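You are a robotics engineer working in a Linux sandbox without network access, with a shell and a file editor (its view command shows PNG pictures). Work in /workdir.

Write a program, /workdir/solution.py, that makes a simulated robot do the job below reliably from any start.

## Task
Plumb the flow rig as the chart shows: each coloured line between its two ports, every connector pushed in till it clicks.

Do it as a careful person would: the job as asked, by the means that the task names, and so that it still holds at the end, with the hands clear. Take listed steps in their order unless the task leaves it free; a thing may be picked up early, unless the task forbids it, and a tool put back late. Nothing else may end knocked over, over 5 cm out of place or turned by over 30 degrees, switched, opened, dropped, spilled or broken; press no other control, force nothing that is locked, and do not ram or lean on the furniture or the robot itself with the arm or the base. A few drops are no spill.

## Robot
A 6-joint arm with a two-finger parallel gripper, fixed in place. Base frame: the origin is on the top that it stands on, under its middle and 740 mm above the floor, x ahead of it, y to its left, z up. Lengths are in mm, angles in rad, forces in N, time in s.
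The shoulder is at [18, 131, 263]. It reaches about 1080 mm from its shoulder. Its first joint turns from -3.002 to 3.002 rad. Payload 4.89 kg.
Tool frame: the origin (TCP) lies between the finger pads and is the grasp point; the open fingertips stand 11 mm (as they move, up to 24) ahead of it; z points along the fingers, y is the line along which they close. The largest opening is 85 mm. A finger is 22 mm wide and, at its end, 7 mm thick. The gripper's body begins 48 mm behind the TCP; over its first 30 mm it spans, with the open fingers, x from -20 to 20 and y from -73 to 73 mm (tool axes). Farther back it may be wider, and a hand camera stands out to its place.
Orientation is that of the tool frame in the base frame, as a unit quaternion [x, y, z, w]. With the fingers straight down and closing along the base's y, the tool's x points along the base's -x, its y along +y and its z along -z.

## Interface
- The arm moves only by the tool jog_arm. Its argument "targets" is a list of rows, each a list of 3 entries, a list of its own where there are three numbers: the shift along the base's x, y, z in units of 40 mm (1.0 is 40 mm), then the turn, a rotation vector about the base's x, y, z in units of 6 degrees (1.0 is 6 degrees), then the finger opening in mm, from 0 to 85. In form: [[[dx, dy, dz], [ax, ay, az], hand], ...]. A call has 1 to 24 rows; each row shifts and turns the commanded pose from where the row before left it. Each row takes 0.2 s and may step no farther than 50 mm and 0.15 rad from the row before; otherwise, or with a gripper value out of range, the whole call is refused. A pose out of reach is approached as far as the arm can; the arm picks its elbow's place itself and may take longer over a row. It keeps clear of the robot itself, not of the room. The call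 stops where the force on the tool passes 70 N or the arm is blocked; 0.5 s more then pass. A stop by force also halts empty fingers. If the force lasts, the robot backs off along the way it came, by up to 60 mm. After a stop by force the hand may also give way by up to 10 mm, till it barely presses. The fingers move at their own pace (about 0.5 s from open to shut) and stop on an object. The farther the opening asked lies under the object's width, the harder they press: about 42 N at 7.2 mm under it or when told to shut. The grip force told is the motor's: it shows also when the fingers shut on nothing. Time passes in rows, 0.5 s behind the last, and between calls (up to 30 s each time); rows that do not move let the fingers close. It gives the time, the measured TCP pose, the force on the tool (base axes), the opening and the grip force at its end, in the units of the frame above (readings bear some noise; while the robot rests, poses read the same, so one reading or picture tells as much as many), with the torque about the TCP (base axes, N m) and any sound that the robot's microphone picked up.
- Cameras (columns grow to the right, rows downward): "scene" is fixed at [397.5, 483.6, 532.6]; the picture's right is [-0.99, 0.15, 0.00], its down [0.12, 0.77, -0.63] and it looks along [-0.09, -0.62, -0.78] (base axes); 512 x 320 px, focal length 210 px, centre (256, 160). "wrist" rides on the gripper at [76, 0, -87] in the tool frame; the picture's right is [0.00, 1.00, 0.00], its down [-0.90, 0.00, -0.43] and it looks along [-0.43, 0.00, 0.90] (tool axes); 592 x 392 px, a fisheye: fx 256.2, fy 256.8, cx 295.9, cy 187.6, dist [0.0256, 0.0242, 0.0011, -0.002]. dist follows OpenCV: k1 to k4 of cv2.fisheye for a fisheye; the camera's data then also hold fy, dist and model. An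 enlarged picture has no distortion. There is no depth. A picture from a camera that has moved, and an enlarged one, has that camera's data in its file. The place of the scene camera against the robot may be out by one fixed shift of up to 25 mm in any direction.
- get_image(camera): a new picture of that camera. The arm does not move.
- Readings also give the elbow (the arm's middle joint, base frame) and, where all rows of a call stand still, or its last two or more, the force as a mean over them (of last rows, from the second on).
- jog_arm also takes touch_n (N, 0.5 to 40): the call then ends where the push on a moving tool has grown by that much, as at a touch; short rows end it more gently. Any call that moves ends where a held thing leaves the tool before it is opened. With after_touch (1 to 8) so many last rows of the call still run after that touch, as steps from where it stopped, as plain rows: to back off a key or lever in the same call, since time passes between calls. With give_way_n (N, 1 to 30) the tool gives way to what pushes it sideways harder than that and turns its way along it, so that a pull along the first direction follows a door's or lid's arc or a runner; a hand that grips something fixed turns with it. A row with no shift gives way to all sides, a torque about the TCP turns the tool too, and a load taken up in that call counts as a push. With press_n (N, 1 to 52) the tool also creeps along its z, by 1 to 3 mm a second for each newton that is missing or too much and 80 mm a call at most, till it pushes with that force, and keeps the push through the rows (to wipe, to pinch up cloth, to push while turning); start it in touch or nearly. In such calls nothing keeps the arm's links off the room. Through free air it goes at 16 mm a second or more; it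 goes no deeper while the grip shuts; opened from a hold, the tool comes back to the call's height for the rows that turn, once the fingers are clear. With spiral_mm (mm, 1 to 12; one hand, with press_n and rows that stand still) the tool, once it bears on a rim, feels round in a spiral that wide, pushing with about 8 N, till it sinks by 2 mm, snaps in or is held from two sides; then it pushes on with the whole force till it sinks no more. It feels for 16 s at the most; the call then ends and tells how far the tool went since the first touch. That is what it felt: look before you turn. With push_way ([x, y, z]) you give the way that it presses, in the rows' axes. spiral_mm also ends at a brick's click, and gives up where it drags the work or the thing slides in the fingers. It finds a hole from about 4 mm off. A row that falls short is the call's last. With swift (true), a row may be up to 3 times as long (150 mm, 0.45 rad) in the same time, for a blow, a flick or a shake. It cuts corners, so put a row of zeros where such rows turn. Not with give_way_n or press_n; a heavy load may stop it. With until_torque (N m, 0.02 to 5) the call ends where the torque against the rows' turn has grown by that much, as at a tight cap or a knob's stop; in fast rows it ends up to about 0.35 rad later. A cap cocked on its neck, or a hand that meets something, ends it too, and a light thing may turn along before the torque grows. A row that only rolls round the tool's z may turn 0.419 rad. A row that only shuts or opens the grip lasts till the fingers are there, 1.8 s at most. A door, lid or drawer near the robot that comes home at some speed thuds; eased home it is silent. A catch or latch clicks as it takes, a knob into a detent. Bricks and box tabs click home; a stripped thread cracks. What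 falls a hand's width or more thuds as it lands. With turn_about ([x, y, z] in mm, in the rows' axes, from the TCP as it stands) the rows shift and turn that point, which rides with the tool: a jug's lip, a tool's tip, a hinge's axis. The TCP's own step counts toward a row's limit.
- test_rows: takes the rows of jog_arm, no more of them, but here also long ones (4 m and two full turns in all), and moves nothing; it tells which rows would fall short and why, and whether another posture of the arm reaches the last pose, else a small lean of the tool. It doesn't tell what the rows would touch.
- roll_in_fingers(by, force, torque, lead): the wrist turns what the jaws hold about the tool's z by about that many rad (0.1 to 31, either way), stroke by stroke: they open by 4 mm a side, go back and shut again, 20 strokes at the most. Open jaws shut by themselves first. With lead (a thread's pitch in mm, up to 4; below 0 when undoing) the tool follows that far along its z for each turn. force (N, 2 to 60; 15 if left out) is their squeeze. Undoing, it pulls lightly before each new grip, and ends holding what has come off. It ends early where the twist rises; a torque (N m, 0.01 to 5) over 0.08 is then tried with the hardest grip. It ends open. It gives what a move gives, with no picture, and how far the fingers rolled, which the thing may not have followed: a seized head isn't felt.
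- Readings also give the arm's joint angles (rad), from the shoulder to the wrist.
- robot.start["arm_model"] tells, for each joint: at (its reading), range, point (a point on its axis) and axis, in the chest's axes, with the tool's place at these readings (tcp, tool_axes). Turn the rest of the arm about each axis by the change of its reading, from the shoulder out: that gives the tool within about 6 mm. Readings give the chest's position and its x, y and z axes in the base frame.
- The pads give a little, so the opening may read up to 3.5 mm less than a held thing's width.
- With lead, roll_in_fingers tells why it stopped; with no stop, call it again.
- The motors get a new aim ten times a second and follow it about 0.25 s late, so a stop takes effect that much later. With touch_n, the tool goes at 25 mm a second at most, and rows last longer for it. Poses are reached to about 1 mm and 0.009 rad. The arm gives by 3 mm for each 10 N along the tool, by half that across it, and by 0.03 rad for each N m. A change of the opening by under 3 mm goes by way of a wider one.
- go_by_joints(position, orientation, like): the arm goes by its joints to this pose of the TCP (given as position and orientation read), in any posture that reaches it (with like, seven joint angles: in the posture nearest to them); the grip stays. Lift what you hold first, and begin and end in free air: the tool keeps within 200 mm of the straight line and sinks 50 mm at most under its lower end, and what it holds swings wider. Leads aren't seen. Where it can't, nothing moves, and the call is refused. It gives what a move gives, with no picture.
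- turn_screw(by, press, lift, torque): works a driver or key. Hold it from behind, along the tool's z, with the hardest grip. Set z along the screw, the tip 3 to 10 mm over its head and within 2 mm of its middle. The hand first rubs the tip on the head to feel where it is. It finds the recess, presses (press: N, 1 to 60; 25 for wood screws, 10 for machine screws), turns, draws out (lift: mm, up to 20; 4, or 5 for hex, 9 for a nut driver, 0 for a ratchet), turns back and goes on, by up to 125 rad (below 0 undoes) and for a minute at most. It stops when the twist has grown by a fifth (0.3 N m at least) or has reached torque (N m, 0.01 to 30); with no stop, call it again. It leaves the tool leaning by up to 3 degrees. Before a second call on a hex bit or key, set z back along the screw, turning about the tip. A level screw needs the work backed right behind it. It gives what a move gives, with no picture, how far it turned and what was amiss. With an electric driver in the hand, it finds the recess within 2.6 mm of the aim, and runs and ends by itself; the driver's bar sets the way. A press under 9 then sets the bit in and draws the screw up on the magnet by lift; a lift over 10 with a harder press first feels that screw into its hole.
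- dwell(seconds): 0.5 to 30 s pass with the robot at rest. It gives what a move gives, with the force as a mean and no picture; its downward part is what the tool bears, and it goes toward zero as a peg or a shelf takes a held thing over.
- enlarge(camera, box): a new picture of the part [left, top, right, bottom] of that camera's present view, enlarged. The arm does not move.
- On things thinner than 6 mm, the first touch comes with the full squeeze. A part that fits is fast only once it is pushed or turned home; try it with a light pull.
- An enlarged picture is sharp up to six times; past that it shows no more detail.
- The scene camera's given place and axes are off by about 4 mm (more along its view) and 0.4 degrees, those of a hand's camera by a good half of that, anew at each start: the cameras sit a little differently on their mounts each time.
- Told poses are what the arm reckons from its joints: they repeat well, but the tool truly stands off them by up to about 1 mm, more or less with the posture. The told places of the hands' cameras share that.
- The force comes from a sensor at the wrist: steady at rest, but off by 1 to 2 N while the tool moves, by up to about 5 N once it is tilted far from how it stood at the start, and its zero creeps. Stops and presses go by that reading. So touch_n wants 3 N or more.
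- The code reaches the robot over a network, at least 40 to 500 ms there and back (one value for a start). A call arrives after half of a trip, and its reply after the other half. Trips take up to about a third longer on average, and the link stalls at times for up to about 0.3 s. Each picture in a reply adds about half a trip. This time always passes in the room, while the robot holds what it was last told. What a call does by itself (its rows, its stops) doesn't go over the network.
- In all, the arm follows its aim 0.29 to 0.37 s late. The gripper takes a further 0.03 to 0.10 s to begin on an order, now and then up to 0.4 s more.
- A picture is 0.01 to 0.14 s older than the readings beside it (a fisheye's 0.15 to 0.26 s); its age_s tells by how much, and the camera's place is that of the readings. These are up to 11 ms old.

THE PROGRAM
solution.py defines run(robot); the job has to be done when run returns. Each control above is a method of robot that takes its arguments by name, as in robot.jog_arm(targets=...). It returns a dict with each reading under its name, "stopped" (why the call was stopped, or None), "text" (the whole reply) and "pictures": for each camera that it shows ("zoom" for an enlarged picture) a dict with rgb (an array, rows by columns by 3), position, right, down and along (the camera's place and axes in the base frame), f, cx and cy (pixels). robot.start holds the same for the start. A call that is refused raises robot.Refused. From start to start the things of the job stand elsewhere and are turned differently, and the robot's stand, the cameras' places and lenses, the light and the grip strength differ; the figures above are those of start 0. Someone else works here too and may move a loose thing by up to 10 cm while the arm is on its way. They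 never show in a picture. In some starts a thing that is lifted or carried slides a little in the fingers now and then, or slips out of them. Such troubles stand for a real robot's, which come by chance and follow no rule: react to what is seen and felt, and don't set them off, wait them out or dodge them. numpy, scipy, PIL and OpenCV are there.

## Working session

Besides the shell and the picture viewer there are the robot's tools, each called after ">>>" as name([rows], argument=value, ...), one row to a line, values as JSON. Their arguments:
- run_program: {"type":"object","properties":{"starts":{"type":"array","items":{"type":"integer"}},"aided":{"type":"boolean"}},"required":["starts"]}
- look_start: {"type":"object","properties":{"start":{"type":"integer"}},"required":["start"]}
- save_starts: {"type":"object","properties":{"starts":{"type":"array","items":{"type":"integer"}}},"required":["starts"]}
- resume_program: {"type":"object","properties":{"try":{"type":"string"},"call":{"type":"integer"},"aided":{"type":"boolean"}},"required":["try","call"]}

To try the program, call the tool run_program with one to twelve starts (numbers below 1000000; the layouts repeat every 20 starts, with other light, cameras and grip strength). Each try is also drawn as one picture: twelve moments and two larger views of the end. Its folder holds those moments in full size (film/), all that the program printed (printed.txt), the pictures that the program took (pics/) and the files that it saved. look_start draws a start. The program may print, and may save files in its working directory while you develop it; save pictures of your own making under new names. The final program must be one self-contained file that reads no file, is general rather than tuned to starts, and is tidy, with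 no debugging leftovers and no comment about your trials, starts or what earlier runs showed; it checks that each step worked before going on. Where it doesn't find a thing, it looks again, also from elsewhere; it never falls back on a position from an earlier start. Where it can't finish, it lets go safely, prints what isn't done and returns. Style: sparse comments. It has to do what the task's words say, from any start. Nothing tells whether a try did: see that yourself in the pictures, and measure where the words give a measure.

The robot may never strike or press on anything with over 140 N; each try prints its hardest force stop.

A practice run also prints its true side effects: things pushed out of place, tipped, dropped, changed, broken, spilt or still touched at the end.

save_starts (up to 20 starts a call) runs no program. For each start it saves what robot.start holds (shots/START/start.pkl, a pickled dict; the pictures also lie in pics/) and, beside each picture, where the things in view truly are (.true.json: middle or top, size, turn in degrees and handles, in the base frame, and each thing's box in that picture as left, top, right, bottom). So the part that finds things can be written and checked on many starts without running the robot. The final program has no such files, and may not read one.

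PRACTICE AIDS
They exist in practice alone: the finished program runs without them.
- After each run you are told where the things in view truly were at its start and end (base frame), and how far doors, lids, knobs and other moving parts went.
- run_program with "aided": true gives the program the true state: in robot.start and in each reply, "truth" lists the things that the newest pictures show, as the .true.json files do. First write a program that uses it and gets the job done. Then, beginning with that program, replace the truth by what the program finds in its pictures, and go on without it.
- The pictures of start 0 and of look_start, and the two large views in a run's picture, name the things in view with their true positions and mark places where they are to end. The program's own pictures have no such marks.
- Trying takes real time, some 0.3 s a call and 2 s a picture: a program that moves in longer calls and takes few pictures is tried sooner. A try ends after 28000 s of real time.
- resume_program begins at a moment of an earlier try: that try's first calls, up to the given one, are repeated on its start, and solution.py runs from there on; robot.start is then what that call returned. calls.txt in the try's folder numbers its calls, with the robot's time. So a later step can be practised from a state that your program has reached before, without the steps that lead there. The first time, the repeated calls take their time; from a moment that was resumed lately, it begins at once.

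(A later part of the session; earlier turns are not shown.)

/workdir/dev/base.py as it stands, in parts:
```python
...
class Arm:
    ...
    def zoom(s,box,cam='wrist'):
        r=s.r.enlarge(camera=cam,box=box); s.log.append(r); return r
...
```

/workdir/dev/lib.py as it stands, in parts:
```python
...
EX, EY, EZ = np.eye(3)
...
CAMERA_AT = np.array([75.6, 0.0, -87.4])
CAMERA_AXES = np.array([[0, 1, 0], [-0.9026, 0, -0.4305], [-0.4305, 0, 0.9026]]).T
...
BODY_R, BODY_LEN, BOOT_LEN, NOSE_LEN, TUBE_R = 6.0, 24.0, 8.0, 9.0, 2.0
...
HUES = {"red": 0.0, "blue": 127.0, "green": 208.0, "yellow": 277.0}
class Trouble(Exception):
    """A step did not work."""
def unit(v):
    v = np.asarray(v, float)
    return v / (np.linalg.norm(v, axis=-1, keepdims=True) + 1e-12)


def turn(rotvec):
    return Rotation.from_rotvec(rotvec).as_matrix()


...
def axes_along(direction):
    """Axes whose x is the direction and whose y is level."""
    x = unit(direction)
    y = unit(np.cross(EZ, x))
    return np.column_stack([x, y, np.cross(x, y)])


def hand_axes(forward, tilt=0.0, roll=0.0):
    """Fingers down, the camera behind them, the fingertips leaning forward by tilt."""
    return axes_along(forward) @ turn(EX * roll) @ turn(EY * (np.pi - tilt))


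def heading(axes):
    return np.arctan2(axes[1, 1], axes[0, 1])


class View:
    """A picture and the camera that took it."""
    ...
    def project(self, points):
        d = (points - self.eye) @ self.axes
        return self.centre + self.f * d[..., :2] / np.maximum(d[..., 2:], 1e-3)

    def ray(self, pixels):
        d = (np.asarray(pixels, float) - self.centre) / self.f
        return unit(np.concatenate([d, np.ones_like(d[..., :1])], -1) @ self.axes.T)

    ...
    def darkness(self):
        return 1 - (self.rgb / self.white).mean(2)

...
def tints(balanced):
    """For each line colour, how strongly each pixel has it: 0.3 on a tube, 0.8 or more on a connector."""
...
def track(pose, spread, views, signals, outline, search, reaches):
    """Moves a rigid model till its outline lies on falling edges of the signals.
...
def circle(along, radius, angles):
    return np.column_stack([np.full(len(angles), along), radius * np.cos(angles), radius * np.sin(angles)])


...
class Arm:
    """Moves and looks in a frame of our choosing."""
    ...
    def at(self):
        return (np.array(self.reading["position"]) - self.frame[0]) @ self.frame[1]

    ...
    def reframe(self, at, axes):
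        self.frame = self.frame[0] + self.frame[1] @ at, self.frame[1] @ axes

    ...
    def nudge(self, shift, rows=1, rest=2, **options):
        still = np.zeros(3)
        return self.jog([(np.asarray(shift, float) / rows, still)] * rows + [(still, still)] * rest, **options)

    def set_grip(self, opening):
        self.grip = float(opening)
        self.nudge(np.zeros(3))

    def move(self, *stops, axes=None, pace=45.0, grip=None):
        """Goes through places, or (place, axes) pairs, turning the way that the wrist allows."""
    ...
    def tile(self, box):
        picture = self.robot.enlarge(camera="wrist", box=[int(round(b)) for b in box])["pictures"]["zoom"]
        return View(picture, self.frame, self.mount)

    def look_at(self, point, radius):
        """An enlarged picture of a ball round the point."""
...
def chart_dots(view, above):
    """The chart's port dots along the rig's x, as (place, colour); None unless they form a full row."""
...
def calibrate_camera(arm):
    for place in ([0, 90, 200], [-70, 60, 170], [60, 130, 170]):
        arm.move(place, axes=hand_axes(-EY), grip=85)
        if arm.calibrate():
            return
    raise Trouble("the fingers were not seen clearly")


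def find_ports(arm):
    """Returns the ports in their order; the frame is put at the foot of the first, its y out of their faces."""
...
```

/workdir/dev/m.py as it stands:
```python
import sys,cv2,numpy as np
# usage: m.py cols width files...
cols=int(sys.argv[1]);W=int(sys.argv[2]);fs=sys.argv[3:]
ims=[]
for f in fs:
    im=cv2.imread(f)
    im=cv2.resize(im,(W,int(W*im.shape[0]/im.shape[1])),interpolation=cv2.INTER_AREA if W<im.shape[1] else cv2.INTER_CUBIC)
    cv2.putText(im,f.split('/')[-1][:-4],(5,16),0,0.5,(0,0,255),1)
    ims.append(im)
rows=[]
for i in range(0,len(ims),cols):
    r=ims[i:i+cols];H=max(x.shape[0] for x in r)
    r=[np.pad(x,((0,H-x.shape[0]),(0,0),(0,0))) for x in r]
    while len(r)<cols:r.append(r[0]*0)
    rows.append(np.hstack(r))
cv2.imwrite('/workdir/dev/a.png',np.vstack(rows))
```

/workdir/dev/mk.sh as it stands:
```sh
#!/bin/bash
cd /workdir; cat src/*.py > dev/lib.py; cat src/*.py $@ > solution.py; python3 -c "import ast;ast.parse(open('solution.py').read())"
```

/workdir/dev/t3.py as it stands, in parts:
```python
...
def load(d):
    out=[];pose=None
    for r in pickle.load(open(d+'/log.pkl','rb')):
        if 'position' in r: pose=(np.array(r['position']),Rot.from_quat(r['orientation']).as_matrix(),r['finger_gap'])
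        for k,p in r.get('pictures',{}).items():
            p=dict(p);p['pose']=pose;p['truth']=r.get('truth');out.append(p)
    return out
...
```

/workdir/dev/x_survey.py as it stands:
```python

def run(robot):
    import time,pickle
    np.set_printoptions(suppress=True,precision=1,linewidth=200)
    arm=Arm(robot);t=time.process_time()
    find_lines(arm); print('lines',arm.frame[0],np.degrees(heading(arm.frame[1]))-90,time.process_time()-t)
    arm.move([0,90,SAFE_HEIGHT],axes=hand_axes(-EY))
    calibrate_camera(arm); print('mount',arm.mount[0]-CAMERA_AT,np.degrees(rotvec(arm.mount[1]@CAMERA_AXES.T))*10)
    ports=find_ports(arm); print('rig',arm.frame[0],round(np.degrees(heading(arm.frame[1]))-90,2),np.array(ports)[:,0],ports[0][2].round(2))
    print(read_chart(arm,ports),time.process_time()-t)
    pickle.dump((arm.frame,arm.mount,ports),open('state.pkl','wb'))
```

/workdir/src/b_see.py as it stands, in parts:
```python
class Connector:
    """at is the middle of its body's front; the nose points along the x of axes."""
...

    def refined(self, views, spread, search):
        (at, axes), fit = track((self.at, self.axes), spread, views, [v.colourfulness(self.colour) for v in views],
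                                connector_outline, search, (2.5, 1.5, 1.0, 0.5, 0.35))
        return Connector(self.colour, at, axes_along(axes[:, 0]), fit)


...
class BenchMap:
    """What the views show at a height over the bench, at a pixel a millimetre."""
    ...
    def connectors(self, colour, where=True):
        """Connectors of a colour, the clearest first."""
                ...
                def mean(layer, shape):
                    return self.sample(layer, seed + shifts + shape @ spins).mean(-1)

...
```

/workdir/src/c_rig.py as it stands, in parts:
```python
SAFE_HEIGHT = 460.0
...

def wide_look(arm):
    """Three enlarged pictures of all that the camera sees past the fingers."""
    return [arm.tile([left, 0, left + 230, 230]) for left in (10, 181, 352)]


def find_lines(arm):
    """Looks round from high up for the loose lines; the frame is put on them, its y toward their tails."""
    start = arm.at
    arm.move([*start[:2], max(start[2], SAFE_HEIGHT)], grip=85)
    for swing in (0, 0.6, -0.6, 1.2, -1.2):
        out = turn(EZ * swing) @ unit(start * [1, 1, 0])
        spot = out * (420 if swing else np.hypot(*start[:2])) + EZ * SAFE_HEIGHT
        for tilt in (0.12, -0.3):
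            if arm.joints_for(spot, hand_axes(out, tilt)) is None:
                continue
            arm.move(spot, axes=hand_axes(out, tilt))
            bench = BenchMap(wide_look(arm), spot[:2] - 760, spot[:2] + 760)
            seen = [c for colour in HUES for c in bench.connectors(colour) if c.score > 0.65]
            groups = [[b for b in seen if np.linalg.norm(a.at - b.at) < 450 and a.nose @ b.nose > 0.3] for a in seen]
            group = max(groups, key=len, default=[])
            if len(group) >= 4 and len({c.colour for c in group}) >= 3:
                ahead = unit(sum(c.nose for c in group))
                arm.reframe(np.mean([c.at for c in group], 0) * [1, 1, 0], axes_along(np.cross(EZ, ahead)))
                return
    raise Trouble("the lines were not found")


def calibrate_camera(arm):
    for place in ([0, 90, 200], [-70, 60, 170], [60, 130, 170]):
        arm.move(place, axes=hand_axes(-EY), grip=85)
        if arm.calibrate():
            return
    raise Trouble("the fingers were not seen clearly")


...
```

View /workdir/dev/a.png

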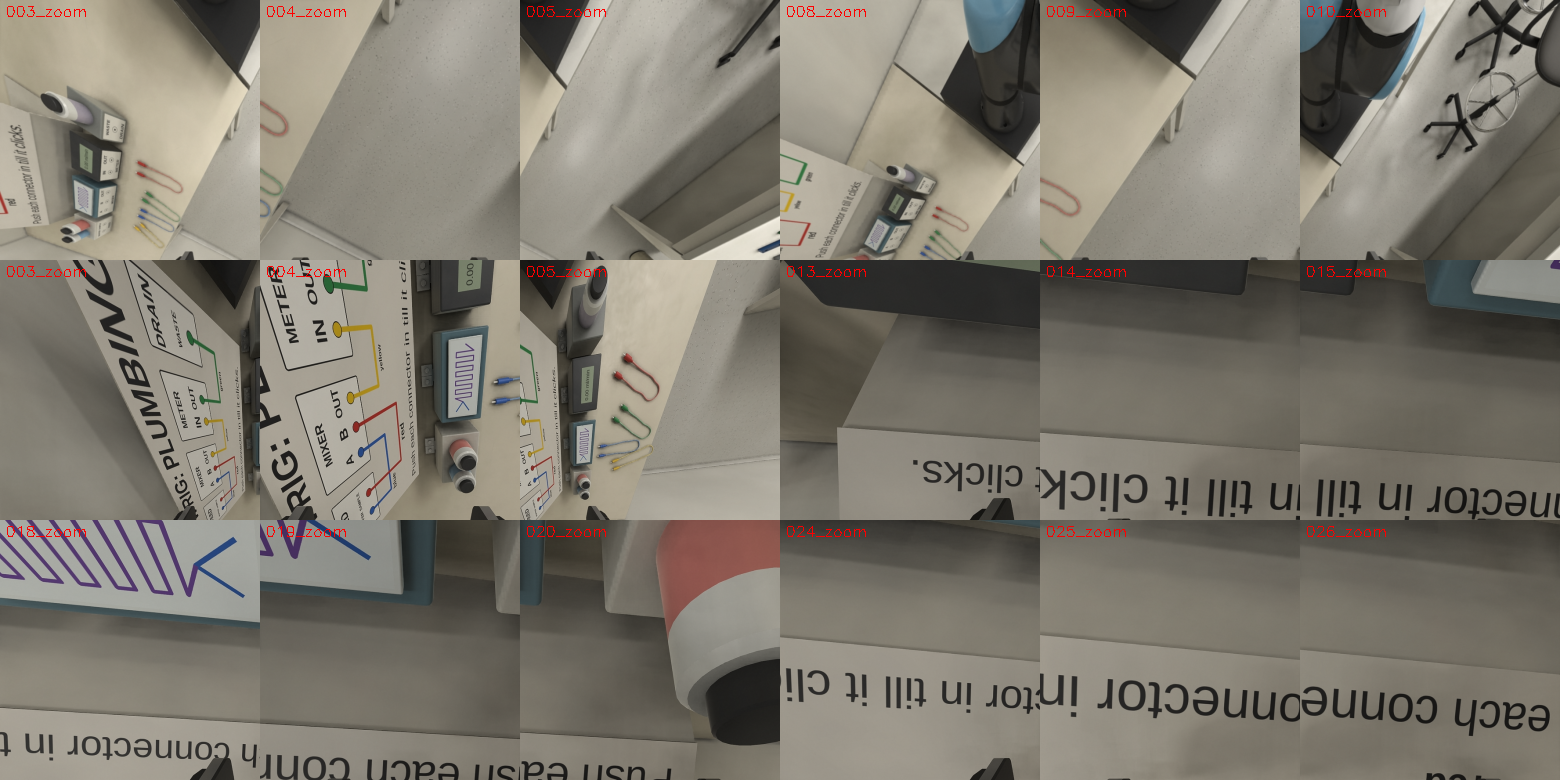

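```bash
cd /workdir; ls shots/0 shots/0/pics; python3 dev/m.py 5 360 $(for i in $(seq 0 19); do ls shots/$i/pics/*scene.png; done); python3 - <<'E'
import pickle,numpy as np
np.set_printoptions(suppress=True,precision=2,linewidth=200)
for i in range(20):
    s=pickle.load(open(f'shots/{i}/start.pkl','rb'))
    p=s['pictures']['scene']
    print(i,np.array(s['position']),np.array(p['position']),np.array(p['along']),p['f'],p['rgb'].shape,p.get('dist'))
E
```

```text
shots/0:
pics
start.pkl

shots/0/pics:
000_scene.json
000_scene.png
000_scene.true.json
000_wrist.json
000_wrist.png
000_wrist.true.json
0 [381.4 243.1 309.3] [397.5 483.6 532.6] [-0.09 -0.62 -0.78] 210.5 (320, 512, 3) None
1 [349.5 311.5 384.8] [ 59.2 628.  542.2] [ 0.35 -0.84 -0.41] 262.3 (320, 512, 3) None
2 [411.1 318.4 366. ] [391.8 643.3 689. ] [-0.31 -0.26 -0.91] 256.6 (320, 512, 3) None
3 [568.5   7.6 352.3] [420.9 494.4 698.1] [ 0.79 -0.21 -0.57] 171.6 (320, 512, 3) None
4 [343.1 181.4 388.4] [383.3 639.8 535.5] [-0.63 -0.39 -0.67] 171.6 (320, 512, 3) None
5 [  6.9 452.6 374.9] [386.9 649.4 690.3] [-0.5  -0.02 -0.87] 236.0 (320, 512, 3) None
6 [ 320.  -319.1  308.1] [217.2 627.4 539.9] [-0.11 -0.86 -0.5 ] 211.9 (320, 512, 3) None
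7 [-158.2  424.5  318.5] [387.5 494.7 690.6] [-0.47 -0.2  -0.86] 219.8 (320, 512, 3) None
8 [ 72.4 586.9 363.9] [389.4 642.5 690.2] [-0.4  -0.29 -0.87] 234.0 (320, 512, 3) None
9 [323.8 295.9 305. ] [ 62.5 493.6 530.8] [ 0.48 -0.24 -0.84] 171.6 (320, 512, 3) None
10 [394.2 283.1 382.3] [402.7 477.3 540.2] [ 0.1  -0.86 -0.49] 264.5 (320, 512, 3) None
11 [349.2 259.6 286.6] [ 57.7 645.  688.4] [ 0.3  -0.19 -0.94] 202.6 (320, 512, 3) None
12 [ 436.6 -376.9  381.5] [ 69.5 634.2 545.4] [ 0.74 -0.6  -0.29] 200.6 (320, 512, 3) None
13 [ 583.2 -235.   367.4] [ 53.3 474.2 549.4] [ 0.13 -0.98 -0.14] 171.6 (320, 512, 3) None
14 [154.4 410.1 354.4] [ 62.4 639.5 532.5] [ 0.47 -0.4  -0.79] 212.7 (320, 512, 3) None
15 [-122.5  465.7  313.4] [213.6 639.6 689.8] [-0.24 -0.4  -0.88] 221.7 (320, 512, 3) None
16 [450.8 321.1 339.6] [ 69.6 651.1 535.7] [ 0.75  0.04 -0.66] 201.3 (320, 512, 3) None
17 [ 49.6 615.8 386.8] [224.3 637.1 690.6] [ 0.17 -0.49 -0.85] 192.9 (320, 512, 3) None
18 [ 376.5 -216.5  291.4] [238.  633.2 703.8] [ 0.68 -0.64 -0.35] 196.5 (320, 512, 3) None
19 [-200.9  474.6  354.4] [210.6 645.3 689. ] [-0.36 -0.18 -0.92] 180.2 (320, 512, 3) None
```

View /workdir/dev/a.png

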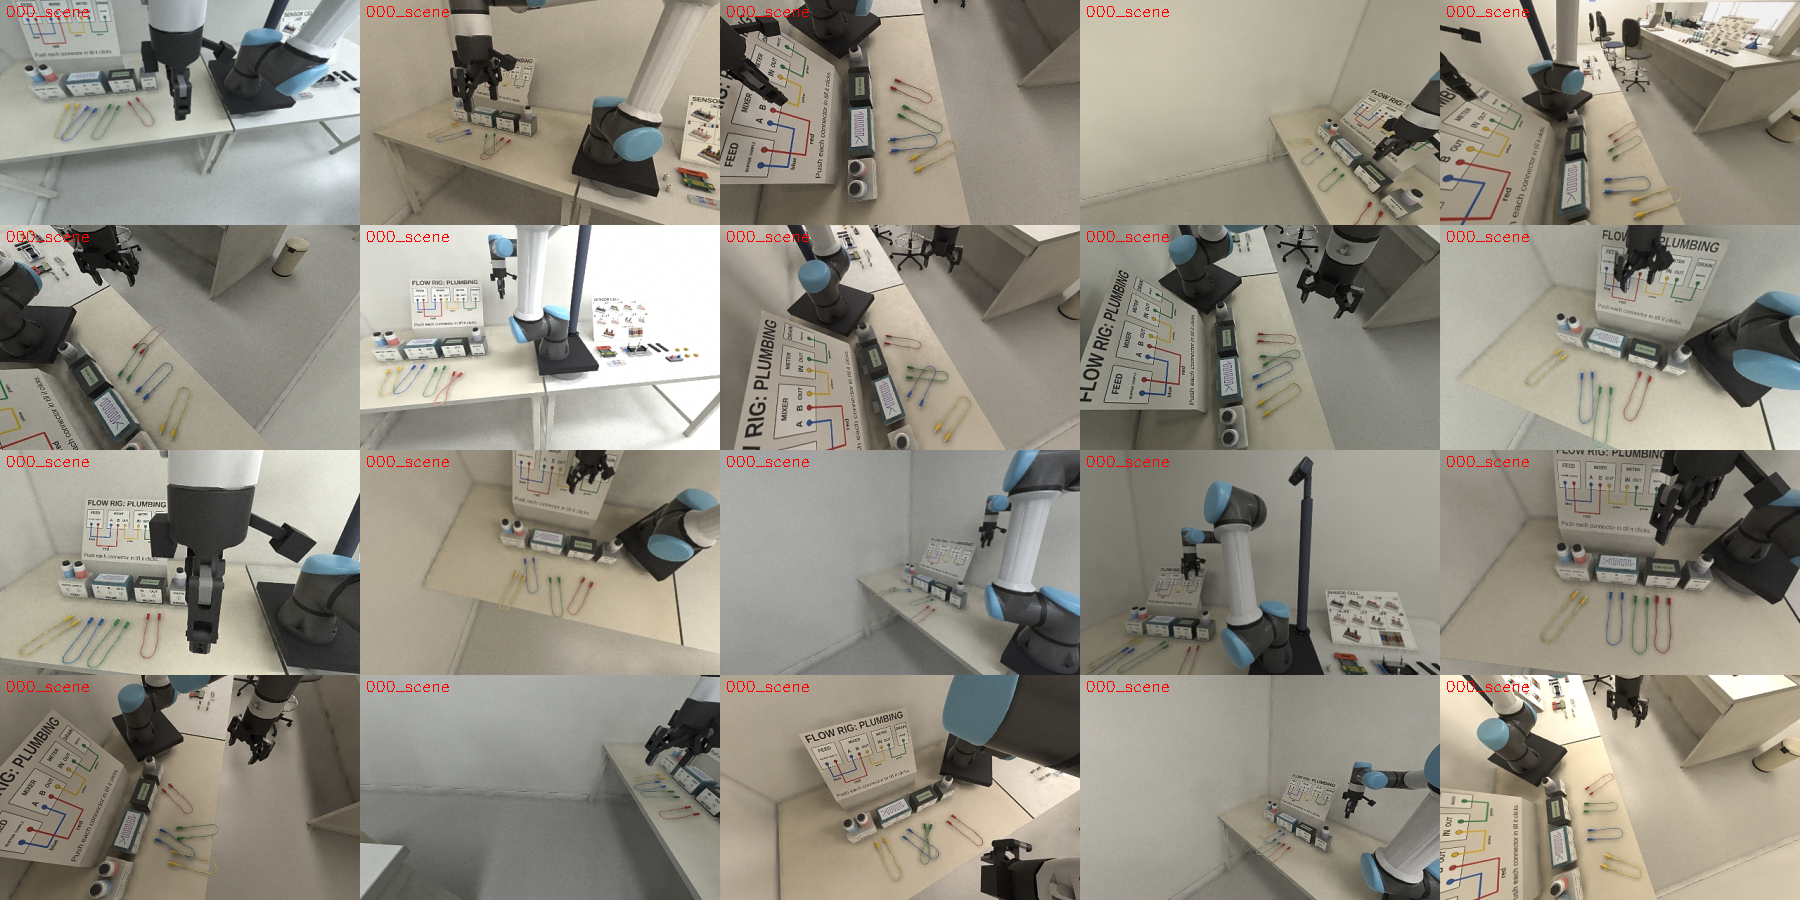

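```bash
cd /workdir; python3 - <<'E'
s=open('src/c_rig.py').read()
a=s.index('def wide_look'); b=s.index('def calibrate_camera')
new='''def wide_look(arm):
    """Enlarged pictures of all that the camera sees past the fingers."""
    return [arm.tile([left, top, left + 150, top + 150]) for left in (14, 152, 290, 428) for top in (0, 138)]


def find_lines(arm):
    """Looks round from high up for the loose lines; the frame is put on them, its y toward their tails."""
    start = arm.at * [1, 1, 0]
    arm.move(start + EZ * max(arm.at[2], SAFE_HEIGHT), grip=85)
    earlier, sure = [], []
    for swing in (0, 0.5, -0.5):
        out = turn(EZ * swing) @ unit(start)
        spot = (480 * out if swing else start) + EZ * SAFE_HEIGHT
        for yaw in (0, 0.8, -0.8, -1.6, 1.6):
            arm.move(spot, axes=hand_axes(turn(EZ * yaw) @ out))
            bench = BenchMap(wide_look(arm), spot[:2] - 760, spot[:2] + 760)
            seen = [c for colour in HUES for c in bench.connectors(colour)]
            # Only what lies on the bench keeps its place on the map from one view to the next.
            sure += [c for c in seen if any(c.matches(e, 14) for e in earlier) and not any(c.matches(s, 14) for s in sure)]
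            earlier += seen
            groups = [[b for b in sure if np.linalg.norm(a.at - b.at) < 450 and a.nose @ b.nose > 0.3] for a in sure]
            group = max(groups, key=len, default=[])
            if len(group) >= 5:
                ahead = unit(sum(c.nose for c in group))
                arm.reframe(np.mean([c.at for c in group], 0) * [1, 1, 0], axes_along(np.cross(EZ, ahead)))
                return
    raise Trouble("the lines were not found")


'''
s=s[:a]+new+s[b:]
open('src/c_rig.py','w').write(s)
s=open('src/b_see.py').read()
s=s.replace('''    def refined(self''','''    def matches(self, other, within):
        return self.colour == other.colour and np.linalg.norm(self.middle - other.middle) < within

    def refined(self''')
open('src/b_see.py','w').write(s)
E
cat > dev/x_log.py <<'E'


class Logged:
    def __init__(self, robot):
        self._r=robot; self.start=robot.start; self.Refused=robot.Refused; self.n=0
        self.f=open('replies.txt','w')
    def __getattr__(self,name):
        fn=getattr(self._r,name)
        def call(**kw):
            self.n+=1
            r=fn(**kw)
            if name!='enlarge':
                k={a:b for a,b in kw.items() if a!='targets'}
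                t=kw.get('targets')
                if t: k['rows']=len(t); k['sum']=(np.sum([x[0] for x in t],0)*40).round(1).tolist(); k['grip']=t[-1][2]
                self.f.write(f"#{self.n} {name} {k}\n{r['text']}\n"); self.f.flush()
            return r
        return call
E
sed -i 's/arm=Arm(robot)/arm=Arm(Logged(robot))/' dev/x_survey.py; dev/mk.sh dev/x_log.py dev/x_survey.py
```

```text
(no output)
```

>>> run_program(starts=[2,10,6,12,13,19])

```text
start 2: the program ran to its end; ended at 42 s after 40 calls; force stops 0; side effects: none; picture: runs/011_start2/film.png
truly, at the start (base frame, mm): blue line middle [209.0, 607.0, 3.0]; blue luer connector middle [296.0, 554.0, 6.0], turned -134.0 degrees; blue luer connector middle [265.0, 522.0, 6.0], turned -134.0 degrees; red line middle [43.0, 468.0, 3.0]; red luer connector middle [87.0, 375.0, 6.0], turned -166.0 degrees; red luer connector middle [45.0, 365.0, 6.0], turned -166.0 degrees; yellow line middle [192.0, 691.0, 3.0]; yellow luer connector middle [292.0, 665.0, 6.0], turned -117.0 degrees; yellow luer connector middle [272.0, 626.0, 6.0], turned -117.0 degrees; green line middle [128.0, 577.0, 3.0]; green luer connector middle [168.0, 482.0, 6.0], turned -170.0 degrees; green luer connector middle [124.0, 474.0, 6.0], turned -170.0 degrees; plumbing chart middle [427.0, 261.0, 193.0], turned -137.0 degrees
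truly, at the end (base frame, mm): blue line middle [209.0, 607.0, 3.0]; blue luer connector middle [296.0, 554.0, 6.0], turned -134.0 degrees; blue luer connector middle [265.0, 522.0, 6.0], turned -134.0 degrees; red line middle [43.0, 468.0, 3.0]; red luer connector middle [87.0, 375.0, 6.0], turned -166.0 degrees; red luer connector middle [45.0, 365.0, 6.0], turned -166.0 degrees; yellow line middle [192.0, 691.0, 3.0]; yellow luer connector middle [292.0, 665.0, 6.0], turned -117.0 degrees; yellow luer connector middle [272.0, 626.0, 6.0], turned -117.0 degrees; green line middle [128.0, 577.0, 3.0]; green luer connector middle [168.0, 482.0, 6.0], turned -170.0 degrees; green luer connector middle [124.0, 474.0, 6.0], turned -170.0 degrees; plumbing chart middle [427.0, 261.0, 193.0], turned -137.0 degrees
lines [198.2 493.9   0. ] 32.45475890812001 13.642409213999999
mount [-0.2 -1.4 -2.9] [-0.  -0.5  0.1]
rig [ 80.2 236.5   0. ] 44.88 [  0.  105.  155.  250.1 300.  350.  445.3 495.4] 45.62
['green', 'green', 'yellow', 'yellow', 'red', 'blue', 'red', 'blue'] 14.976634976

start 10: the program crashed; ended at 50 s after 47 calls; force stops 0; side effects: none; picture: runs/011_start10/film.png
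truly, at the start (base frame, mm): blue line middle [785.0, 85.0, 3.0]; blue luer connector middle [803.0, -16.0, 6.0], turned 178.0 degrees; blue luer connector middle [759.0, -14.0, 6.0], turned 178.0 degrees; red line middle [553.0, 35.0, 3.0]; red luer connector middle [588.0, -62.0, 6.0], turned -173.0 degrees; red luer connector middle [544.0, -68.0, 6.0], turned -173.0 degrees; yellow line middle [923.0, 79.0, 3.0]; yellow luer connector middle [893.0, -20.0, 6.0], turned 151.0 degrees; yellow luer connector middle [855.0, 2.0, 6.0], turned 151.0 degrees; green line middle [696.0, 84.0, 3.0]; green luer connector middle [699.0, -19.0, 6.0], turned 169.0 degrees; green luer connector middle [656.0, -11.0, 6.0], turned 169.0 degrees
truly, at the end (base frame, mm): blue line middle [785.0, 85.0, 3.0]; blue luer connector middle [803.0, -16.0, 6.0], turned 178.0 degrees; blue luer connector middle [759.0, -14.0, 6.0], turned 178.0 degrees; red line middle [553.0, 35.0, 3.0]; red luer connector middle [588.0, -62.0, 6.0], turned -173.0 degrees; red luer connector middle [544.0, -68.0, 6.0], turned -173.0 degrees; yellow line middle [923.0, 79.0, 3.0]; yellow luer connector middle [893.0, -20.0, 6.0], turned 151.0 degrees; yellow luer connector middle [855.0, 2.0, 6.0], turned 151.0 degrees; green line middle [696.0, 84.0, 3.0]; green luer connector middle [699.0, -19.0, 6.0], turned 169.0 degrees; green luer connector middle [656.0, -11.0, 6.0], turned 169.0 degrees
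lines [727.8 -40.5   0. ] -7.4269870580716315 13.178584227
mount [4.5 0.1 0.3] [-0.6  0.1  0.4]
rig [ 475.7 -137.7    0. ] -0.39 [  0.  104.6 154.4 249.4 299.5 349.7 445.1 495.4] 44.46
Traceback (most recent call last):
  File "solution.py", line 634, in run
    print(read_chart(arm,ports),time.process_time()-t)
          ~~~~~~~~~~^^^^^^^^^^^
  File "solution.py", line 606, in read_chart
    raise Trouble("the chart could not be read")
<run_path>.Trouble: the chart could not be read

start 6: the program crashed; ended at 49 s after 46 calls; force stops 0; side effects: none; picture: runs/011_start6/film.png
truly, at the start (base frame, mm): blue line middle [767.0, 28.0, 3.0]; blue luer connector middle [791.0, -71.0, 6.0], turned -179.0 degrees; blue luer connector middle [747.0, -72.0, 6.0], turned -179.0 degrees; red line middle [563.0, 103.0, 4.0]; red luer connector middle [566.0, 1.0, 6.0], turned 6.0 degrees; red luer connector middle [531.0, 14.0, 7.0], turned -29.0 degrees; yellow line middle [842.0, 32.0, 3.0]; yellow luer connector middle [900.0, -53.0, 6.0], turned -158.0 degrees; yellow luer connector middle [859.0, -69.0, 6.0], turned -158.0 degrees; green line middle [639.0, 54.0, 3.0]; plumbing chart middle [666.0, -387.0, 193.0], turned 179.0 degrees
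truly, at the end (base frame, mm): blue line middle [767.0, 28.0, 3.0]; blue luer connector middle [791.0, -71.0, 6.0], turned -179.0 degrees; blue luer connector middle [747.0, -72.0, 6.0], turned -179.0 degrees; red line middle [563.0, 103.0, 4.0]; red luer connector middle [566.0, 1.0, 6.0], turned 6.0 degrees; red luer connector middle [531.0, 14.0, 7.0], turned -29.0 degrees; yellow line middle [842.0, 32.0, 3.0]; yellow luer connector middle [900.0, -53.0, 6.0], turned -158.0 degrees; yellow luer connector middle [859.0, -69.0, 6.0], turned -158.0 degrees; green line middle [639.0, 54.0, 3.0]; green luer connector middle [671.0, -42.0, 6.0], turned -172.0 degrees; green luer connector middle [631.0, -49.0, 6.0], turned -176.0 degrees
lines [703.4 -47.1   0. ] -6.014774772062836 12.854230588
mount [0.2 0.2 3.4] [-0.8  0.4  0.4]
rig [ 474.3 -141.4    0. ] 0.31 [  0.  106.  156.1 251.5 301.2 351.1 446.2 496.5] 44.95
Traceback (most recent call last):
  File "solution.py", line 634, in run
    print(read_chart(arm,ports),time.process_time()-t)
          ~~~~~~~~~~^^^^^^^^^^^
  File "solution.py", line 606, in read_chart
    raise Trouble("the chart could not be read")
<run_path>.Trouble: the chart could not be read

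start 12: the program ran to its end; ended at 64 s after 61 calls; force stops 0; side effects: none; picture: runs/011_start12/film.png
truly, at the start (base frame, mm): blue line middle [878.0, 11.0, 8.0]; red line middle [549.0, 97.0, 3.0]; red luer connector middle [579.0, -1.0, 6.0], turned -175.0 degrees; red luer connector middle [536.0, -5.0, 6.0], turned -175.0 degrees; yellow line middle [918.0, 106.0, 3.0]; green line middle [661.0, 0.0, 3.0]; plumbing chart middle [723.0, -382.0, 193.0], turned -180.0 degrees
truly, at the end (base frame, mm): blue line middle [878.0, 11.0, 8.0]; blue luer connector middle [831.0, -72.0, 6.0], turned -22.0 degrees; blue luer connector middle [800.0, -52.0, 6.0], turned -56.0 degrees; red line middle [549.0, 97.0, 3.0]; yellow line middle [918.0, 106.0, 3.0]; green line middle [661.0, 0.0, 3.0]; green luer connector middle [656.0, -103.0, 6.0], turned 165.0 degrees; green luer connector middle [614.0, -91.0, 6.0], turned 165.0 degrees; plumbing chart middle [723.0, -382.0, 193.0], turned -180.0 degrees
lines [723.4 -45.2   0. ] -14.476475834251701 19.643539857
mount [-2.4 -2.1  0.5] [-1.5 -0.3  2.7]
rig [ 476.  -139.4    0. ] 0.19 [  0.  104.7 154.8 249.8 299.7 349.8 444.7 494.7] 46.19
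['green', 'green', 'yellow', 'yellow', 'red', 'blue', 'red', 'blue'] 22.158581885

start 13: the program crashed; ended at 51 s after 56 calls; force stops 0; side effects: none; picture: runs/011_start13/film.png
truly, at the start (base frame, mm): blue line middle [847.0, 69.0, 3.0]; blue luer connector middle [861.0, -33.0, 6.0], turned 176.0 degrees; blue luer connector middle [818.0, -29.0, 6.0], turned 176.0 degrees; red line middle [462.0, 13.0, 3.0]; red luer connector middle [516.0, -75.0, 6.0], turned -161.0 degrees; red luer connector middle [474.0, -90.0, 6.0], turned -161.0 degrees; yellow line middle [900.0, 1.0, 3.0]; yellow luer connector middle [900.0, -100.0, 6.0], turned 173.0 degrees; yellow luer connector middle [857.0, -94.0, 6.0], turned 173.0 degrees; green line middle [722.0, 3.0, 3.0]; green luer connector middle [695.0, -97.0, 6.0], turned 152.0 degrees; green luer connector middle [656.0, -76.0, 6.0], turned 152.0 degrees; plumbing chart middle [817.0, -384.0, 193.0], turned 179.0 degrees
truly, at the end (base frame, mm): blue line middle [847.0, 69.0, 3.0]; blue luer connector middle [861.0, -33.0, 6.0], turned 176.0 degrees; blue luer connector middle [818.0, -29.0, 6.0], turned 176.0 degrees; red line middle [462.0, 13.0, 3.0]; red luer connector middle [516.0, -75.0, 6.0], turned -161.0 degrees; red luer connector middle [474.0, -90.0, 6.0], turned -161.0 degrees; yellow line middle [900.0, 1.0, 3.0]; yellow luer connector middle [900.0, -100.0, 6.0], turned 173.0 degrees; yellow luer connector middle [857.0, -94.0, 6.0], turned 173.0 degrees; green line middle [722.0, 3.0, 3.0]; green luer connector middle [695.0, -97.0, 6.0], turned 152.0 degrees; green luer connector middle [656.0, -76.0, 6.0], turned 152.0 degrees
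lines [724.2 -84.6   0. ] -5.000000000000014 13.241295305000001
mount [0.9 1.  1.5] [ 0.1  0.1 -1. ]
rig [ 475.2 -138.     0. ] -0.18 [  0.  104.8 154.8 249.9 299.9 349.9 445.2 495.6] 44.5
Traceback (most recent call last):
  File "solution.py", line 634, in run
    print(read_chart(arm,ports),time.process_time()-t)
          ~~~~~~~~~~^^^^^^^^^^^
  File "solution.py", line 606, in read_chart
    raise Trouble("the chart could not be read")
<run_path>.Trouble: the chart could not be read

start 19: the program ran to its end; ended at 47 s after 43 calls; force stops 0; side effects: none; picture: runs/011_start19/film.png
truly, at the start (base frame, mm): blue line middle [177.0, 582.0, 3.0]; blue luer connector middle [246.0, 507.0, 6.0], turned -150.0 degrees; blue luer connector middle [208.0, 485.0, 6.0], turned -150.0 degrees; red line middle [-67.0, 400.0, 3.0]; red luer connector middle [34.0, 381.0, 6.0], turned -113.0 degrees; red luer connector middle [17.0, 341.0, 6.0], turned -113.0 degrees; yellow line middle [275.0, 727.0, 3.0]; yellow luer connector middle [313.0, 631.0, 6.0], turned -171.0 degrees; yellow luer connector middle [269.0, 624.0, 6.0], turned -171.0 degrees; green line middle [67.0, 489.0, 3.0]; green luer connector middle [135.0, 411.0, 6.0], turned -151.0 degrees; green luer connector middle [96.0, 390.0, 6.0], turned -151.0 degrees
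truly, at the end (base frame, mm): blue line middle [177.0, 582.0, 3.0]; blue luer connector middle [246.0, 507.0, 6.0], turned -150.0 degrees; blue luer connector middle [208.0, 485.0, 6.0], turned -150.0 degrees; red line middle [-67.0, 400.0, 3.0]; yellow line middle [275.0, 727.0, 3.0]; yellow luer connector middle [313.0, 631.0, 6.0], turned -171.0 degrees; yellow luer connector middle [269.0, 624.0, 6.0], turned -171.0 degrees; green line middle [67.0, 489.0, 3.0]; green luer connector middle [135.0, 411.0, 6.0], turned -151.0 degrees; green luer connector middle [96.0, 390.0, 6.0], turned -151.0 degrees; plumbing chart middle [444.0, 226.0, 193.0], turned -135.0 degrees
lines [182.6 475.5   0. ] 35.359893172613326 12.889521507
mount [1.3 2.2 2.5] [-0.4 -0.2 -0.6]
rig [ 82.  236.3   0. ] 45.14 [  0.  105.4 155.5 250.4 300.4 350.4 445.4 495.4] 44.8
['green', 'green', 'yellow', 'yellow', 'red', 'blue', 'red', 'blue'] 14.407475972
```

```bash
cd /workdir; python3 dev/m.py 5 330 $(ls runs/011_start10/pics/*zoom.png | tail -4) $(ls runs/011_start12/pics/*zoom.png | tail -1)  $(ls runs/011_start6/pics/*zoom.png | tail -4) $(ls runs/011_start2/pics/*zoom.png | tail -1); tail -30 runs/011_start10/replies.txt | cut -c1-400
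```

```text
chest position: [0.2, -0.0, 262.9]
chest axes: [[1.0, 0.0, 0.0], [0.0, 1.0, 0.0], [0.0, 0.0, 1.0]]
#44 jog_arm {'rows': 6, 'sum': [140.1, 68.7, 40.2], 'grip': 85.0}
time_s: 47.6
position: [793.7, -30.3, 420.1]
orientation: [0.647, 0.64, -0.296, 0.292]
contact_force: [-1.1, -3.3, 1.0]
mean force: [-0.5, -3.16, 1.64]
ft_torque: [0.31, -0.07, 0.06]
finger_gap: 85.0
grip_force: 0.0
joint angles: [0.024, 0.625, 0.0, 1.009, 1.588, 2.426, 1.628]
elbow: [309.1, 12.8, 608.1]
joints allow a turn about the tool's z of: [1.396, -4.538]
chest position: [0.2, -0.0, 262.9]
chest axes: [[1.0, 0.0, 0.0], [0.0, 1.0, 0.0], [0.0, 0.0, 1.0]]
#46 jog_arm {'rows': 5, 'sum': [-89.2, 51.0, -20.1], 'grip': 85.0}
time_s: 49.7
position: [704.5, 21.4, 400.1]
orientation: [0.646, 0.643, -0.292, 0.29]
contact_force: [-0.8, -3.7, 2.1]
mean force: [-1.64, -3.88, 1.62]
ft_torque: [0.46, -0.04, 0.03]
finger_gap: 85.0
grip_force: 0.0
joint angles: [0.105, 0.436, 0.0, 1.328, 1.641, 2.412, 1.735]
elbow: [238.2, 26.1, 647.9]
joints allow a turn about the tool's z of: [1.222, -4.712]
chest position: [0.2, -0.0, 262.9]
chest axes: [[1.0, 0.0, 0.0], [0.0, 1.0, 0.0], [0.0, 0.0, 1.0]]
```

View /workdir/dev/a.png

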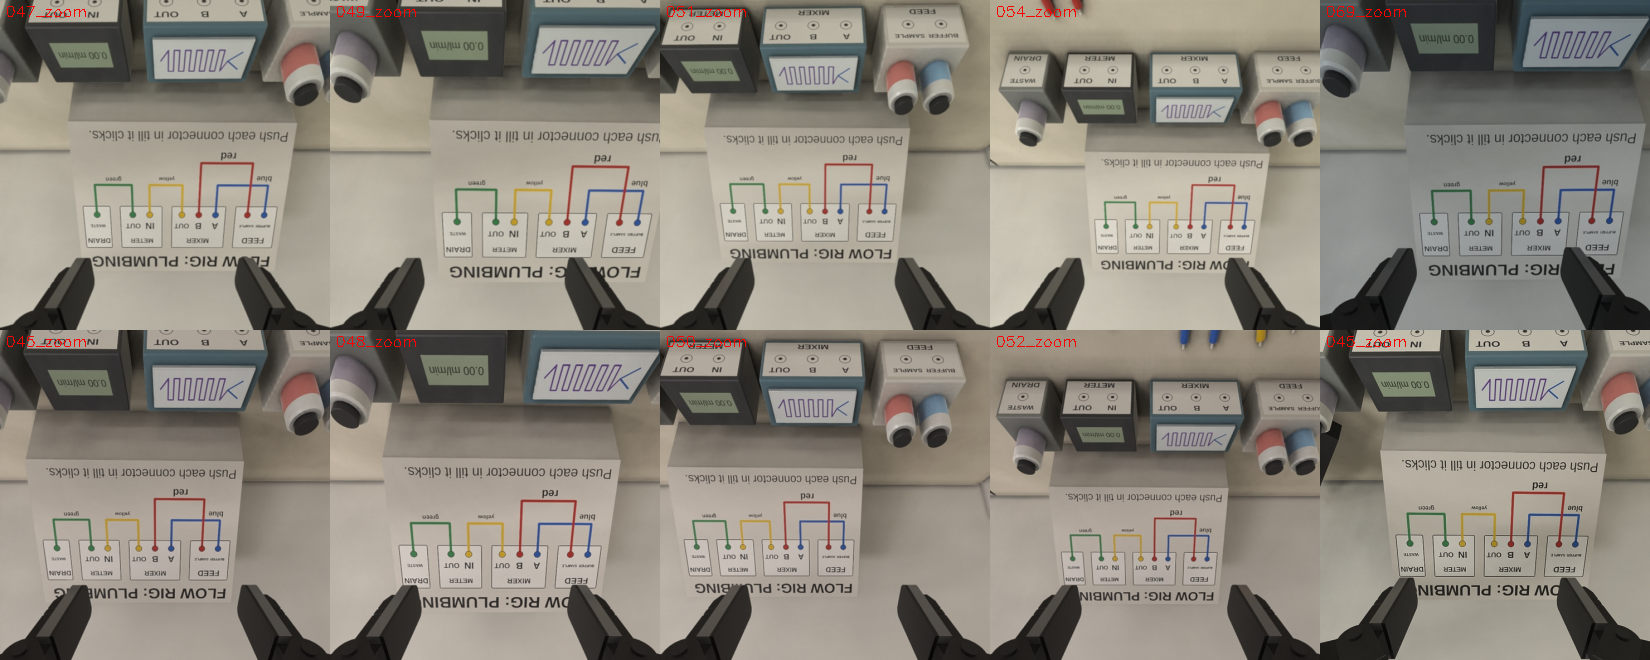

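```bash
cd /workdir; cat > dev/h.py <<'E'
import sys,json,glob,pickle,cv2,numpy as np
sys.path.insert(0,'/workdir/dev')
from lib import *
np.set_printoptions(suppress=True,precision=2,linewidth=200)
def pic(f):
    d=json.load(open(f[:-4]+'.json')); d['rgb']=cv2.imread(f)[...,::-1].copy(); return d
def fr(x,y,deg): return np.array([x,y,0.]),turn(EZ*np.radians(deg))
M0=(CAMERA_AT,CAMERA_AXES)
def zooms(run): return sorted(glob.glob(f'/workdir/runs/{run}/pics/*zoom.png'))
E
cat > dev/t8.py <<'E'
from h import *
import lib
for run in ('011_start10','011_start6','011_start13'):
  for f in zooms(run)[-4:]:
    view=View(pic(f),fr(475,-138,0),M0); above=175
    high, wide = view.rgb.shape[:2]
    rays = view.ray(np.dstack(np.meshgrid(np.arange(wide), np.arange(high))))
    over_rig = (rays[..., 1] < -0.2) & (view.eye[2] - rays[..., 2] * (view.eye[1] + 45) / rays[..., 1].clip(None, -0.2) > above)
    out=[]
    for colour, tint in tints(cv2.GaussianBlur(view.rgb, (0, 0), 0.7) / view.white).items():
        ink = ((tint > 0.55) & over_rig).astype(np.uint8)
        depth = cv2.distanceTransform(ink, cv2.DIST_L2, 5)
        for _ in range(2):
            y, x = np.unravel_index(depth.argmax(), depth.shape)
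            out.append((int(x), int(y), round(float(depth[y, x]),1), colour[0]))
            cv2.circle(depth, (int(x), int(y)), int(3 * depth[y, x]) + 2, 0, -1)
    print(f[-12:],view.f,out); d=chart_dots(view,175); print(d and np.diff([x[0] for x in d]))
E
python3 dev/t8.py
```

```text
047_zoom.png 370.2 [(356, 385, 4.2, 'r'), (444, 385, 4.0, 'r'), (386, 385, 3.6, 'b'), (473, 385, 3.6, 'b'), (238, 385, 4.0, 'g'), (174, 385, 3.2, 'g'), (268, 385, 4.4, 'y'), (326, 385, 4.4, 'y')]
None
049_zoom.png 370.2 [(425, 398, 4.4, 'r'), (519, 398, 4.2, 'r'), (551, 399, 4.2, 'b'), (458, 398, 4.0, 'b'), (297, 397, 4.2, 'g'), (228, 397, 4.2, 'g'), (330, 397, 5.0, 'y'), (392, 398, 5.0, 'y')]
None
051_zoom.png 370.2 [(375, 379, 4.0, 'r'), (296, 378, 3.6, 'r'), (323, 379, 3.6, 'b'), (402, 379, 3.2, 'b'), (130, 378, 2.8, 'g'), (188, 378, 2.8, 'g'), (216, 378, 3.6, 'y'), (268, 378, 3.6, 'y')]
None
054_zoom.png 370.2 [(430, 407, 3.0, 'r'), (358, 406, 2.8, 'r'), (383, 406, 2.8, 'b'), (456, 406, 2.8, 'b'), (208, 406, 2.8, 'g'), (261, 406, 2.8, 'g'), (286, 406, 3.6, 'y'), (334, 406, 3.0, 'y')]
None
045_zoom.png 370.2 [(278, 391, 4.2, 'r'), (362, 391, 4.2, 'r'), (306, 391, 3.6, 'b'), (391, 391, 3.6, 'b'), (102, 391, 3.6, 'g'), (163, 391, 3.6, 'g'), (193, 391, 4.2, 'y'), (248, 391, 4.2, 'y')]
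None
048_zoom.png 370.2 [(340, 402, 5.0, 'r'), (431, 402, 5.0, 'r'), (371, 402, 4.2, 'b'), (462, 402, 4.2, 'b'), (217, 402, 4.0, 'g'), (149, 401, 3.6, 'g'), (308, 402, 5.0, 'y'), (248, 402, 4.4, 'y')]
None
050_zoom.png 370.2 [(302, 389, 4.0, 'r'), (225, 389, 3.6, 'r'), (252, 389, 3.6, 'b'), (328, 389, 3.2, 'b'), (65, 388, 2.8, 'g'), (121, 388, 2.8, 'g'), (148, 388, 3.6, 'y'), (199, 389, 3.6, 'y')]
None
052_zoom.png 370.2 [(365, 410, 3.6, 'r'), (295, 410, 3.2, 'r'), (319, 410, 2.8, 'b'), (389, 410, 2.8, 'b'), (148, 410, 2.8, 'g'), (199, 410, 2.8, 'g'), (224, 410, 3.6, 'y'), (270, 410, 3.6, 'y')]
None
055_zoom.png 370.2 [(405, 391, 4.2, 'r'), (489, 390, 3.6, 'r'), (434, 390, 3.6, 'b'), (517, 391, 3.6, 'b'), (230, 390, 3.6, 'g'), (291, 390, 3.6, 'g'), (321, 390, 4.2, 'y'), (376, 390, 4.2, 'y')]
None
058_zoom.png 370.2 [(478, 400, 4.2, 'r'), (568, 401, 4.2, 'r'), (509, 400, 3.6, 'b'), (519, 345, 1.0, 'b'), (355, 400, 4.2, 'g'), (288, 400, 4.0, 'g'), (387, 400, 5.0, 'y'), (447, 400, 4.4, 'y')]
None
060_zoom.png 370.2 [(344, 384, 3.6, 'r'), (420, 385, 3.6, 'r'), (370, 384, 3.2, 'b'), (447, 384, 2.8, 'b'), (240, 383, 3.2, 'g'), (184, 382, 2.8, 'g'), (267, 383, 3.6, 'y'), (317, 383, 3.6, 'y')]
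None
062_zoom.png 370.2 [(473, 409, 3.2, 'r'), (403, 408, 2.8, 'r'), (427, 408, 2.8, 'b'), (497, 409, 2.8, 'b'), (256, 407, 2.8, 'g'), (308, 408, 2.8, 'g'), (332, 408, 3.6, 'y'), (378, 408, 2.8, 'y')]
None
```

```bash
cd /workdir; python3 - <<'E'
s=open('src/b_see.py').read()
a=s.index('        ink = ((tint > 0.55) & over_rig)'); b=s.index('        for _ in range(2):\n            y, x')
s=s[:a]+'''        depth = cv2.distanceTransform(((tint > 0.5) & over_rig).astype(np.uint8), cv2.DIST_L2, 5)
'''+s[b:]
open('src/b_see.py','w').write(s)
E
dev/mk.sh dev/x_log.py dev/x_survey.py; python3 dev/t8.py | grep -v zoom
```

```text
[0.18 0.08 0.16 0.08 0.08 0.16 0.09]
[0.19 0.09 0.17 0.09 0.09 0.17 0.09]
[0.17 0.08 0.15 0.08 0.08 0.15 0.08]
[0.15 0.07 0.13 0.07 0.07 0.13 0.07]
[0.17 0.08 0.15 0.08 0.08 0.16 0.08]
[0.19 0.09 0.16 0.09 0.09 0.17 0.09]
[0.16 0.07 0.14 0.07 0.08 0.14 0.07]
[0.14 0.07 0.13 0.07 0.07 0.13 0.07]
[0.17 0.08 0.15 0.08 0.08 0.15 0.08]
None
[0.16 0.08 0.14 0.08 0.07 0.14 0.07]
[0.14 0.07 0.13 0.07 0.07 0.13 0.07]
```

```bash
cd /workdir; cat > dev/x_ins.py <<'E'

HOLD_TILT = np.radians(15)
HOLD_AT = np.array([19.3, 0.0, -20.3])

def survey(arm):
    views = []
    for x in (110, 360):
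        arm.move([x, 113, 300], axes=hand_axes(-EY, -0.2), grip=85)
        views += [arm.tile([left, top, left + 140, top + 140]) for left in (86, 226, 366) for top in (0, 110)]
    return BenchMap(views, (-230, 0), (720, 380))

def grasp_pose(c, lift=0.0):
    return c.at - c.axes @ HOLD_AT + EZ * lift, hand_axes(c.nose, HOLD_TILT)

def draw(view, items, name):
    im = view.rgb.clip(0,255).astype(np.uint8)[..., ::-1].copy()
    for outline, at, axes in items:
        m, n = outline(view, at, axes)
        for p in view.project(at + m @ axes.T):
            cv2.circle(im, tuple(np.round(p*16).astype(int).tolist()), 16, (255, 0, 255), -1, cv2.LINE_AA, 4)
    cv2.imwrite(name, im)

def run(robot):
    import time,pickle
    np.set_printoptions(suppress=True,precision=2,linewidth=200)
    robot=Logged(robot);arm=Arm(robot)
    find_lines(arm)
    arm.move([0,90,SAFE_HEIGHT],axes=hand_axes(-EY))
    calibrate_camera(arm)
    ports=find_ports(arm); print('rig',arm.frame[0],round(np.degrees(heading(arm.frame[1]))-90,2),np.array(ports)[:,0],ports[0][2].round(2))
    bench=survey(arm)
    cv2.imwrite('map.png',(bench.image[...,::-1]*200).clip(0,255).astype(np.uint8))
    cs=sorted(bench.connectors('green'),key=lambda c:c.at[0])
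    log=[]
    for k,(c,port) in enumerate(zip(cs,ports[:2])):
        print('coarse',c.at,c.nose,c.score)
        at,axes=grasp_pose(c)
        arm.move(([*arm.at[:2],max(arm.at[2],140)],arm.axes),(at+EZ*110,axes),grip=85)
        views=[]
        for off in ([0,30,55],[0,-30,55]):
            arm.move(at+c.axes@off,axes=axes)
            views.append(arm.look_at(c.middle,38))
            if len(views)==1:
                c=c.refined(views,[5,5,0.5,0.001,0.01,0.15],10); print('one',c.at,c.nose,c.score)
        c=c.refined(views,[3,3,3,0.001,0.1,0.1],0); print('two',c.at,c.nose,c.score)
        for j,v in enumerate(views): draw(v,[(connector_outline,c.at,c.axes)],f'g{k}_{j}.png')
        at,axes=grasp_pose(c)
        arm.move(at+EZ*25,axes=axes,grip=28)
        arm.move(at+EZ*3,axes=axes,pace=8); f0=arm.force
        arm.move(at,axes=axes,pace=3)
        v=arm.look_at(c.middle,30); print('tool err',arm.at-at,v.tool[0]-at,arm.force-f0)
        arm.set_grip(0); print('gap',arm.gap,arm.force-f0)
        v=arm.look_at(c.middle,30)
        t_at,t_axes=v.tool
        held=Connector(c.colour,(c.at-t_at)@t_axes,t_axes.T@c.axes)
        def inhand(v,held,name):
            t_at,t_axes=v.tool
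            h=Connector(held.colour,t_at+t_axes@held.at,axes_along(t_axes@held.nose)).refined([v],[3,0.5,3,0.001,0.1,0.02],3)
            draw(v,[(connector_outline,h.at,h.axes)],name)
            r=Connector(h.colour,(h.at-t_at)@t_axes,t_axes.T@h.axes,h.score); print(name,r.at,r.nose,r.score); return h,r
        print('prior',held.at,held.nose)
        inhand(v,held,f'h{k}_0.png')
        log.append(v)
        arm.move(arm.at+EZ*70)
        goal=Connector(c.colour,port+EY*(NOSE_LEN+16),axes_along(-EY))
        at,axes=grasp_pose(goal)
        arm.move((at+[0,20,35],axes),pace=25)
        pv=[]
        for off in ([25,0,0],[-25,0,0],[0,0,0]):
            arm.move(at+off,axes=axes,pace=20)
            pv.append(arm.look_at(port+EY*20,40))
            (p,_),fit=track((port,np.eye(3)),[3,3,3,.001,.001,.001],pv[-1:],[pv[-1].darkness()],ring_outline,4,(1,0.6,0.4,0.3))
            print('ring',p,fit); draw(pv[-1],[(ring_outline,p,np.eye(3))],f'p{k}_{len(pv)}.png')
        (p,_),fit=track((port,np.eye(3)),[3,3,3,.001,.001,.001],pv[:2],[v.darkness() for v in pv[:2]],ring_outline,4,(1,0.6,0.4,0.3))
        print('ring2',p,fit)
        h,r=inhand(pv[-1],held,f'h{k}_1.png')
        log+=pv
        tip=h.at+h.nose*NOSE_LEN
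        arm.nudge(p+EY*3-tip,rows=3)
        v=arm.look_at(port+EY*20,40); h,r=inhand(v,held,f'h{k}_2.png'); log.append(v)
        tip=h.at+h.nose*NOSE_LEN; print('miss',tip-p)
        arm.nudge(p+EY*2-tip)
        f0=arm.force;a0=arm.at
        for i in range(24):
            arm.nudge(-EY); txt=arm.reading['text']
            print(i-1,arm.at-a0,arm.force-f0,[x for x in txt.split('\n') if 'lick' in x or 'ound' in x],[x for x in arm.reading if 'ound' in x])
            if i%4==3: log.append(arm.look_at(port+EY*20,40))
            if (arm.force-f0)[1]>30 or 'lick' in txt: break
        n=i-1-9
        arm.nudge(EY*max(n,0),rows=2);print('back',arm.at-a0,arm.force-f0)
        for i in range(3):
            arm.nudge(EY); print('pull',arm.at-a0,arm.force-f0)
        log.append(arm.look_at(port+EY*20,40))
        arm.nudge(-EY*3)
        arm.set_grip(28)
        log.append(arm.look_at(port+EY*20,40))
        arm.move(arm.at+[0,10,70])
        bench=survey(arm)
        cv2.imwrite(f'map{k}.png',(bench.image[...,::-1]*200).clip(0,255).astype(np.uint8))
E
dev/mk.sh dev/x_log.py dev/x_ins.py
```

```text
(no output)
```

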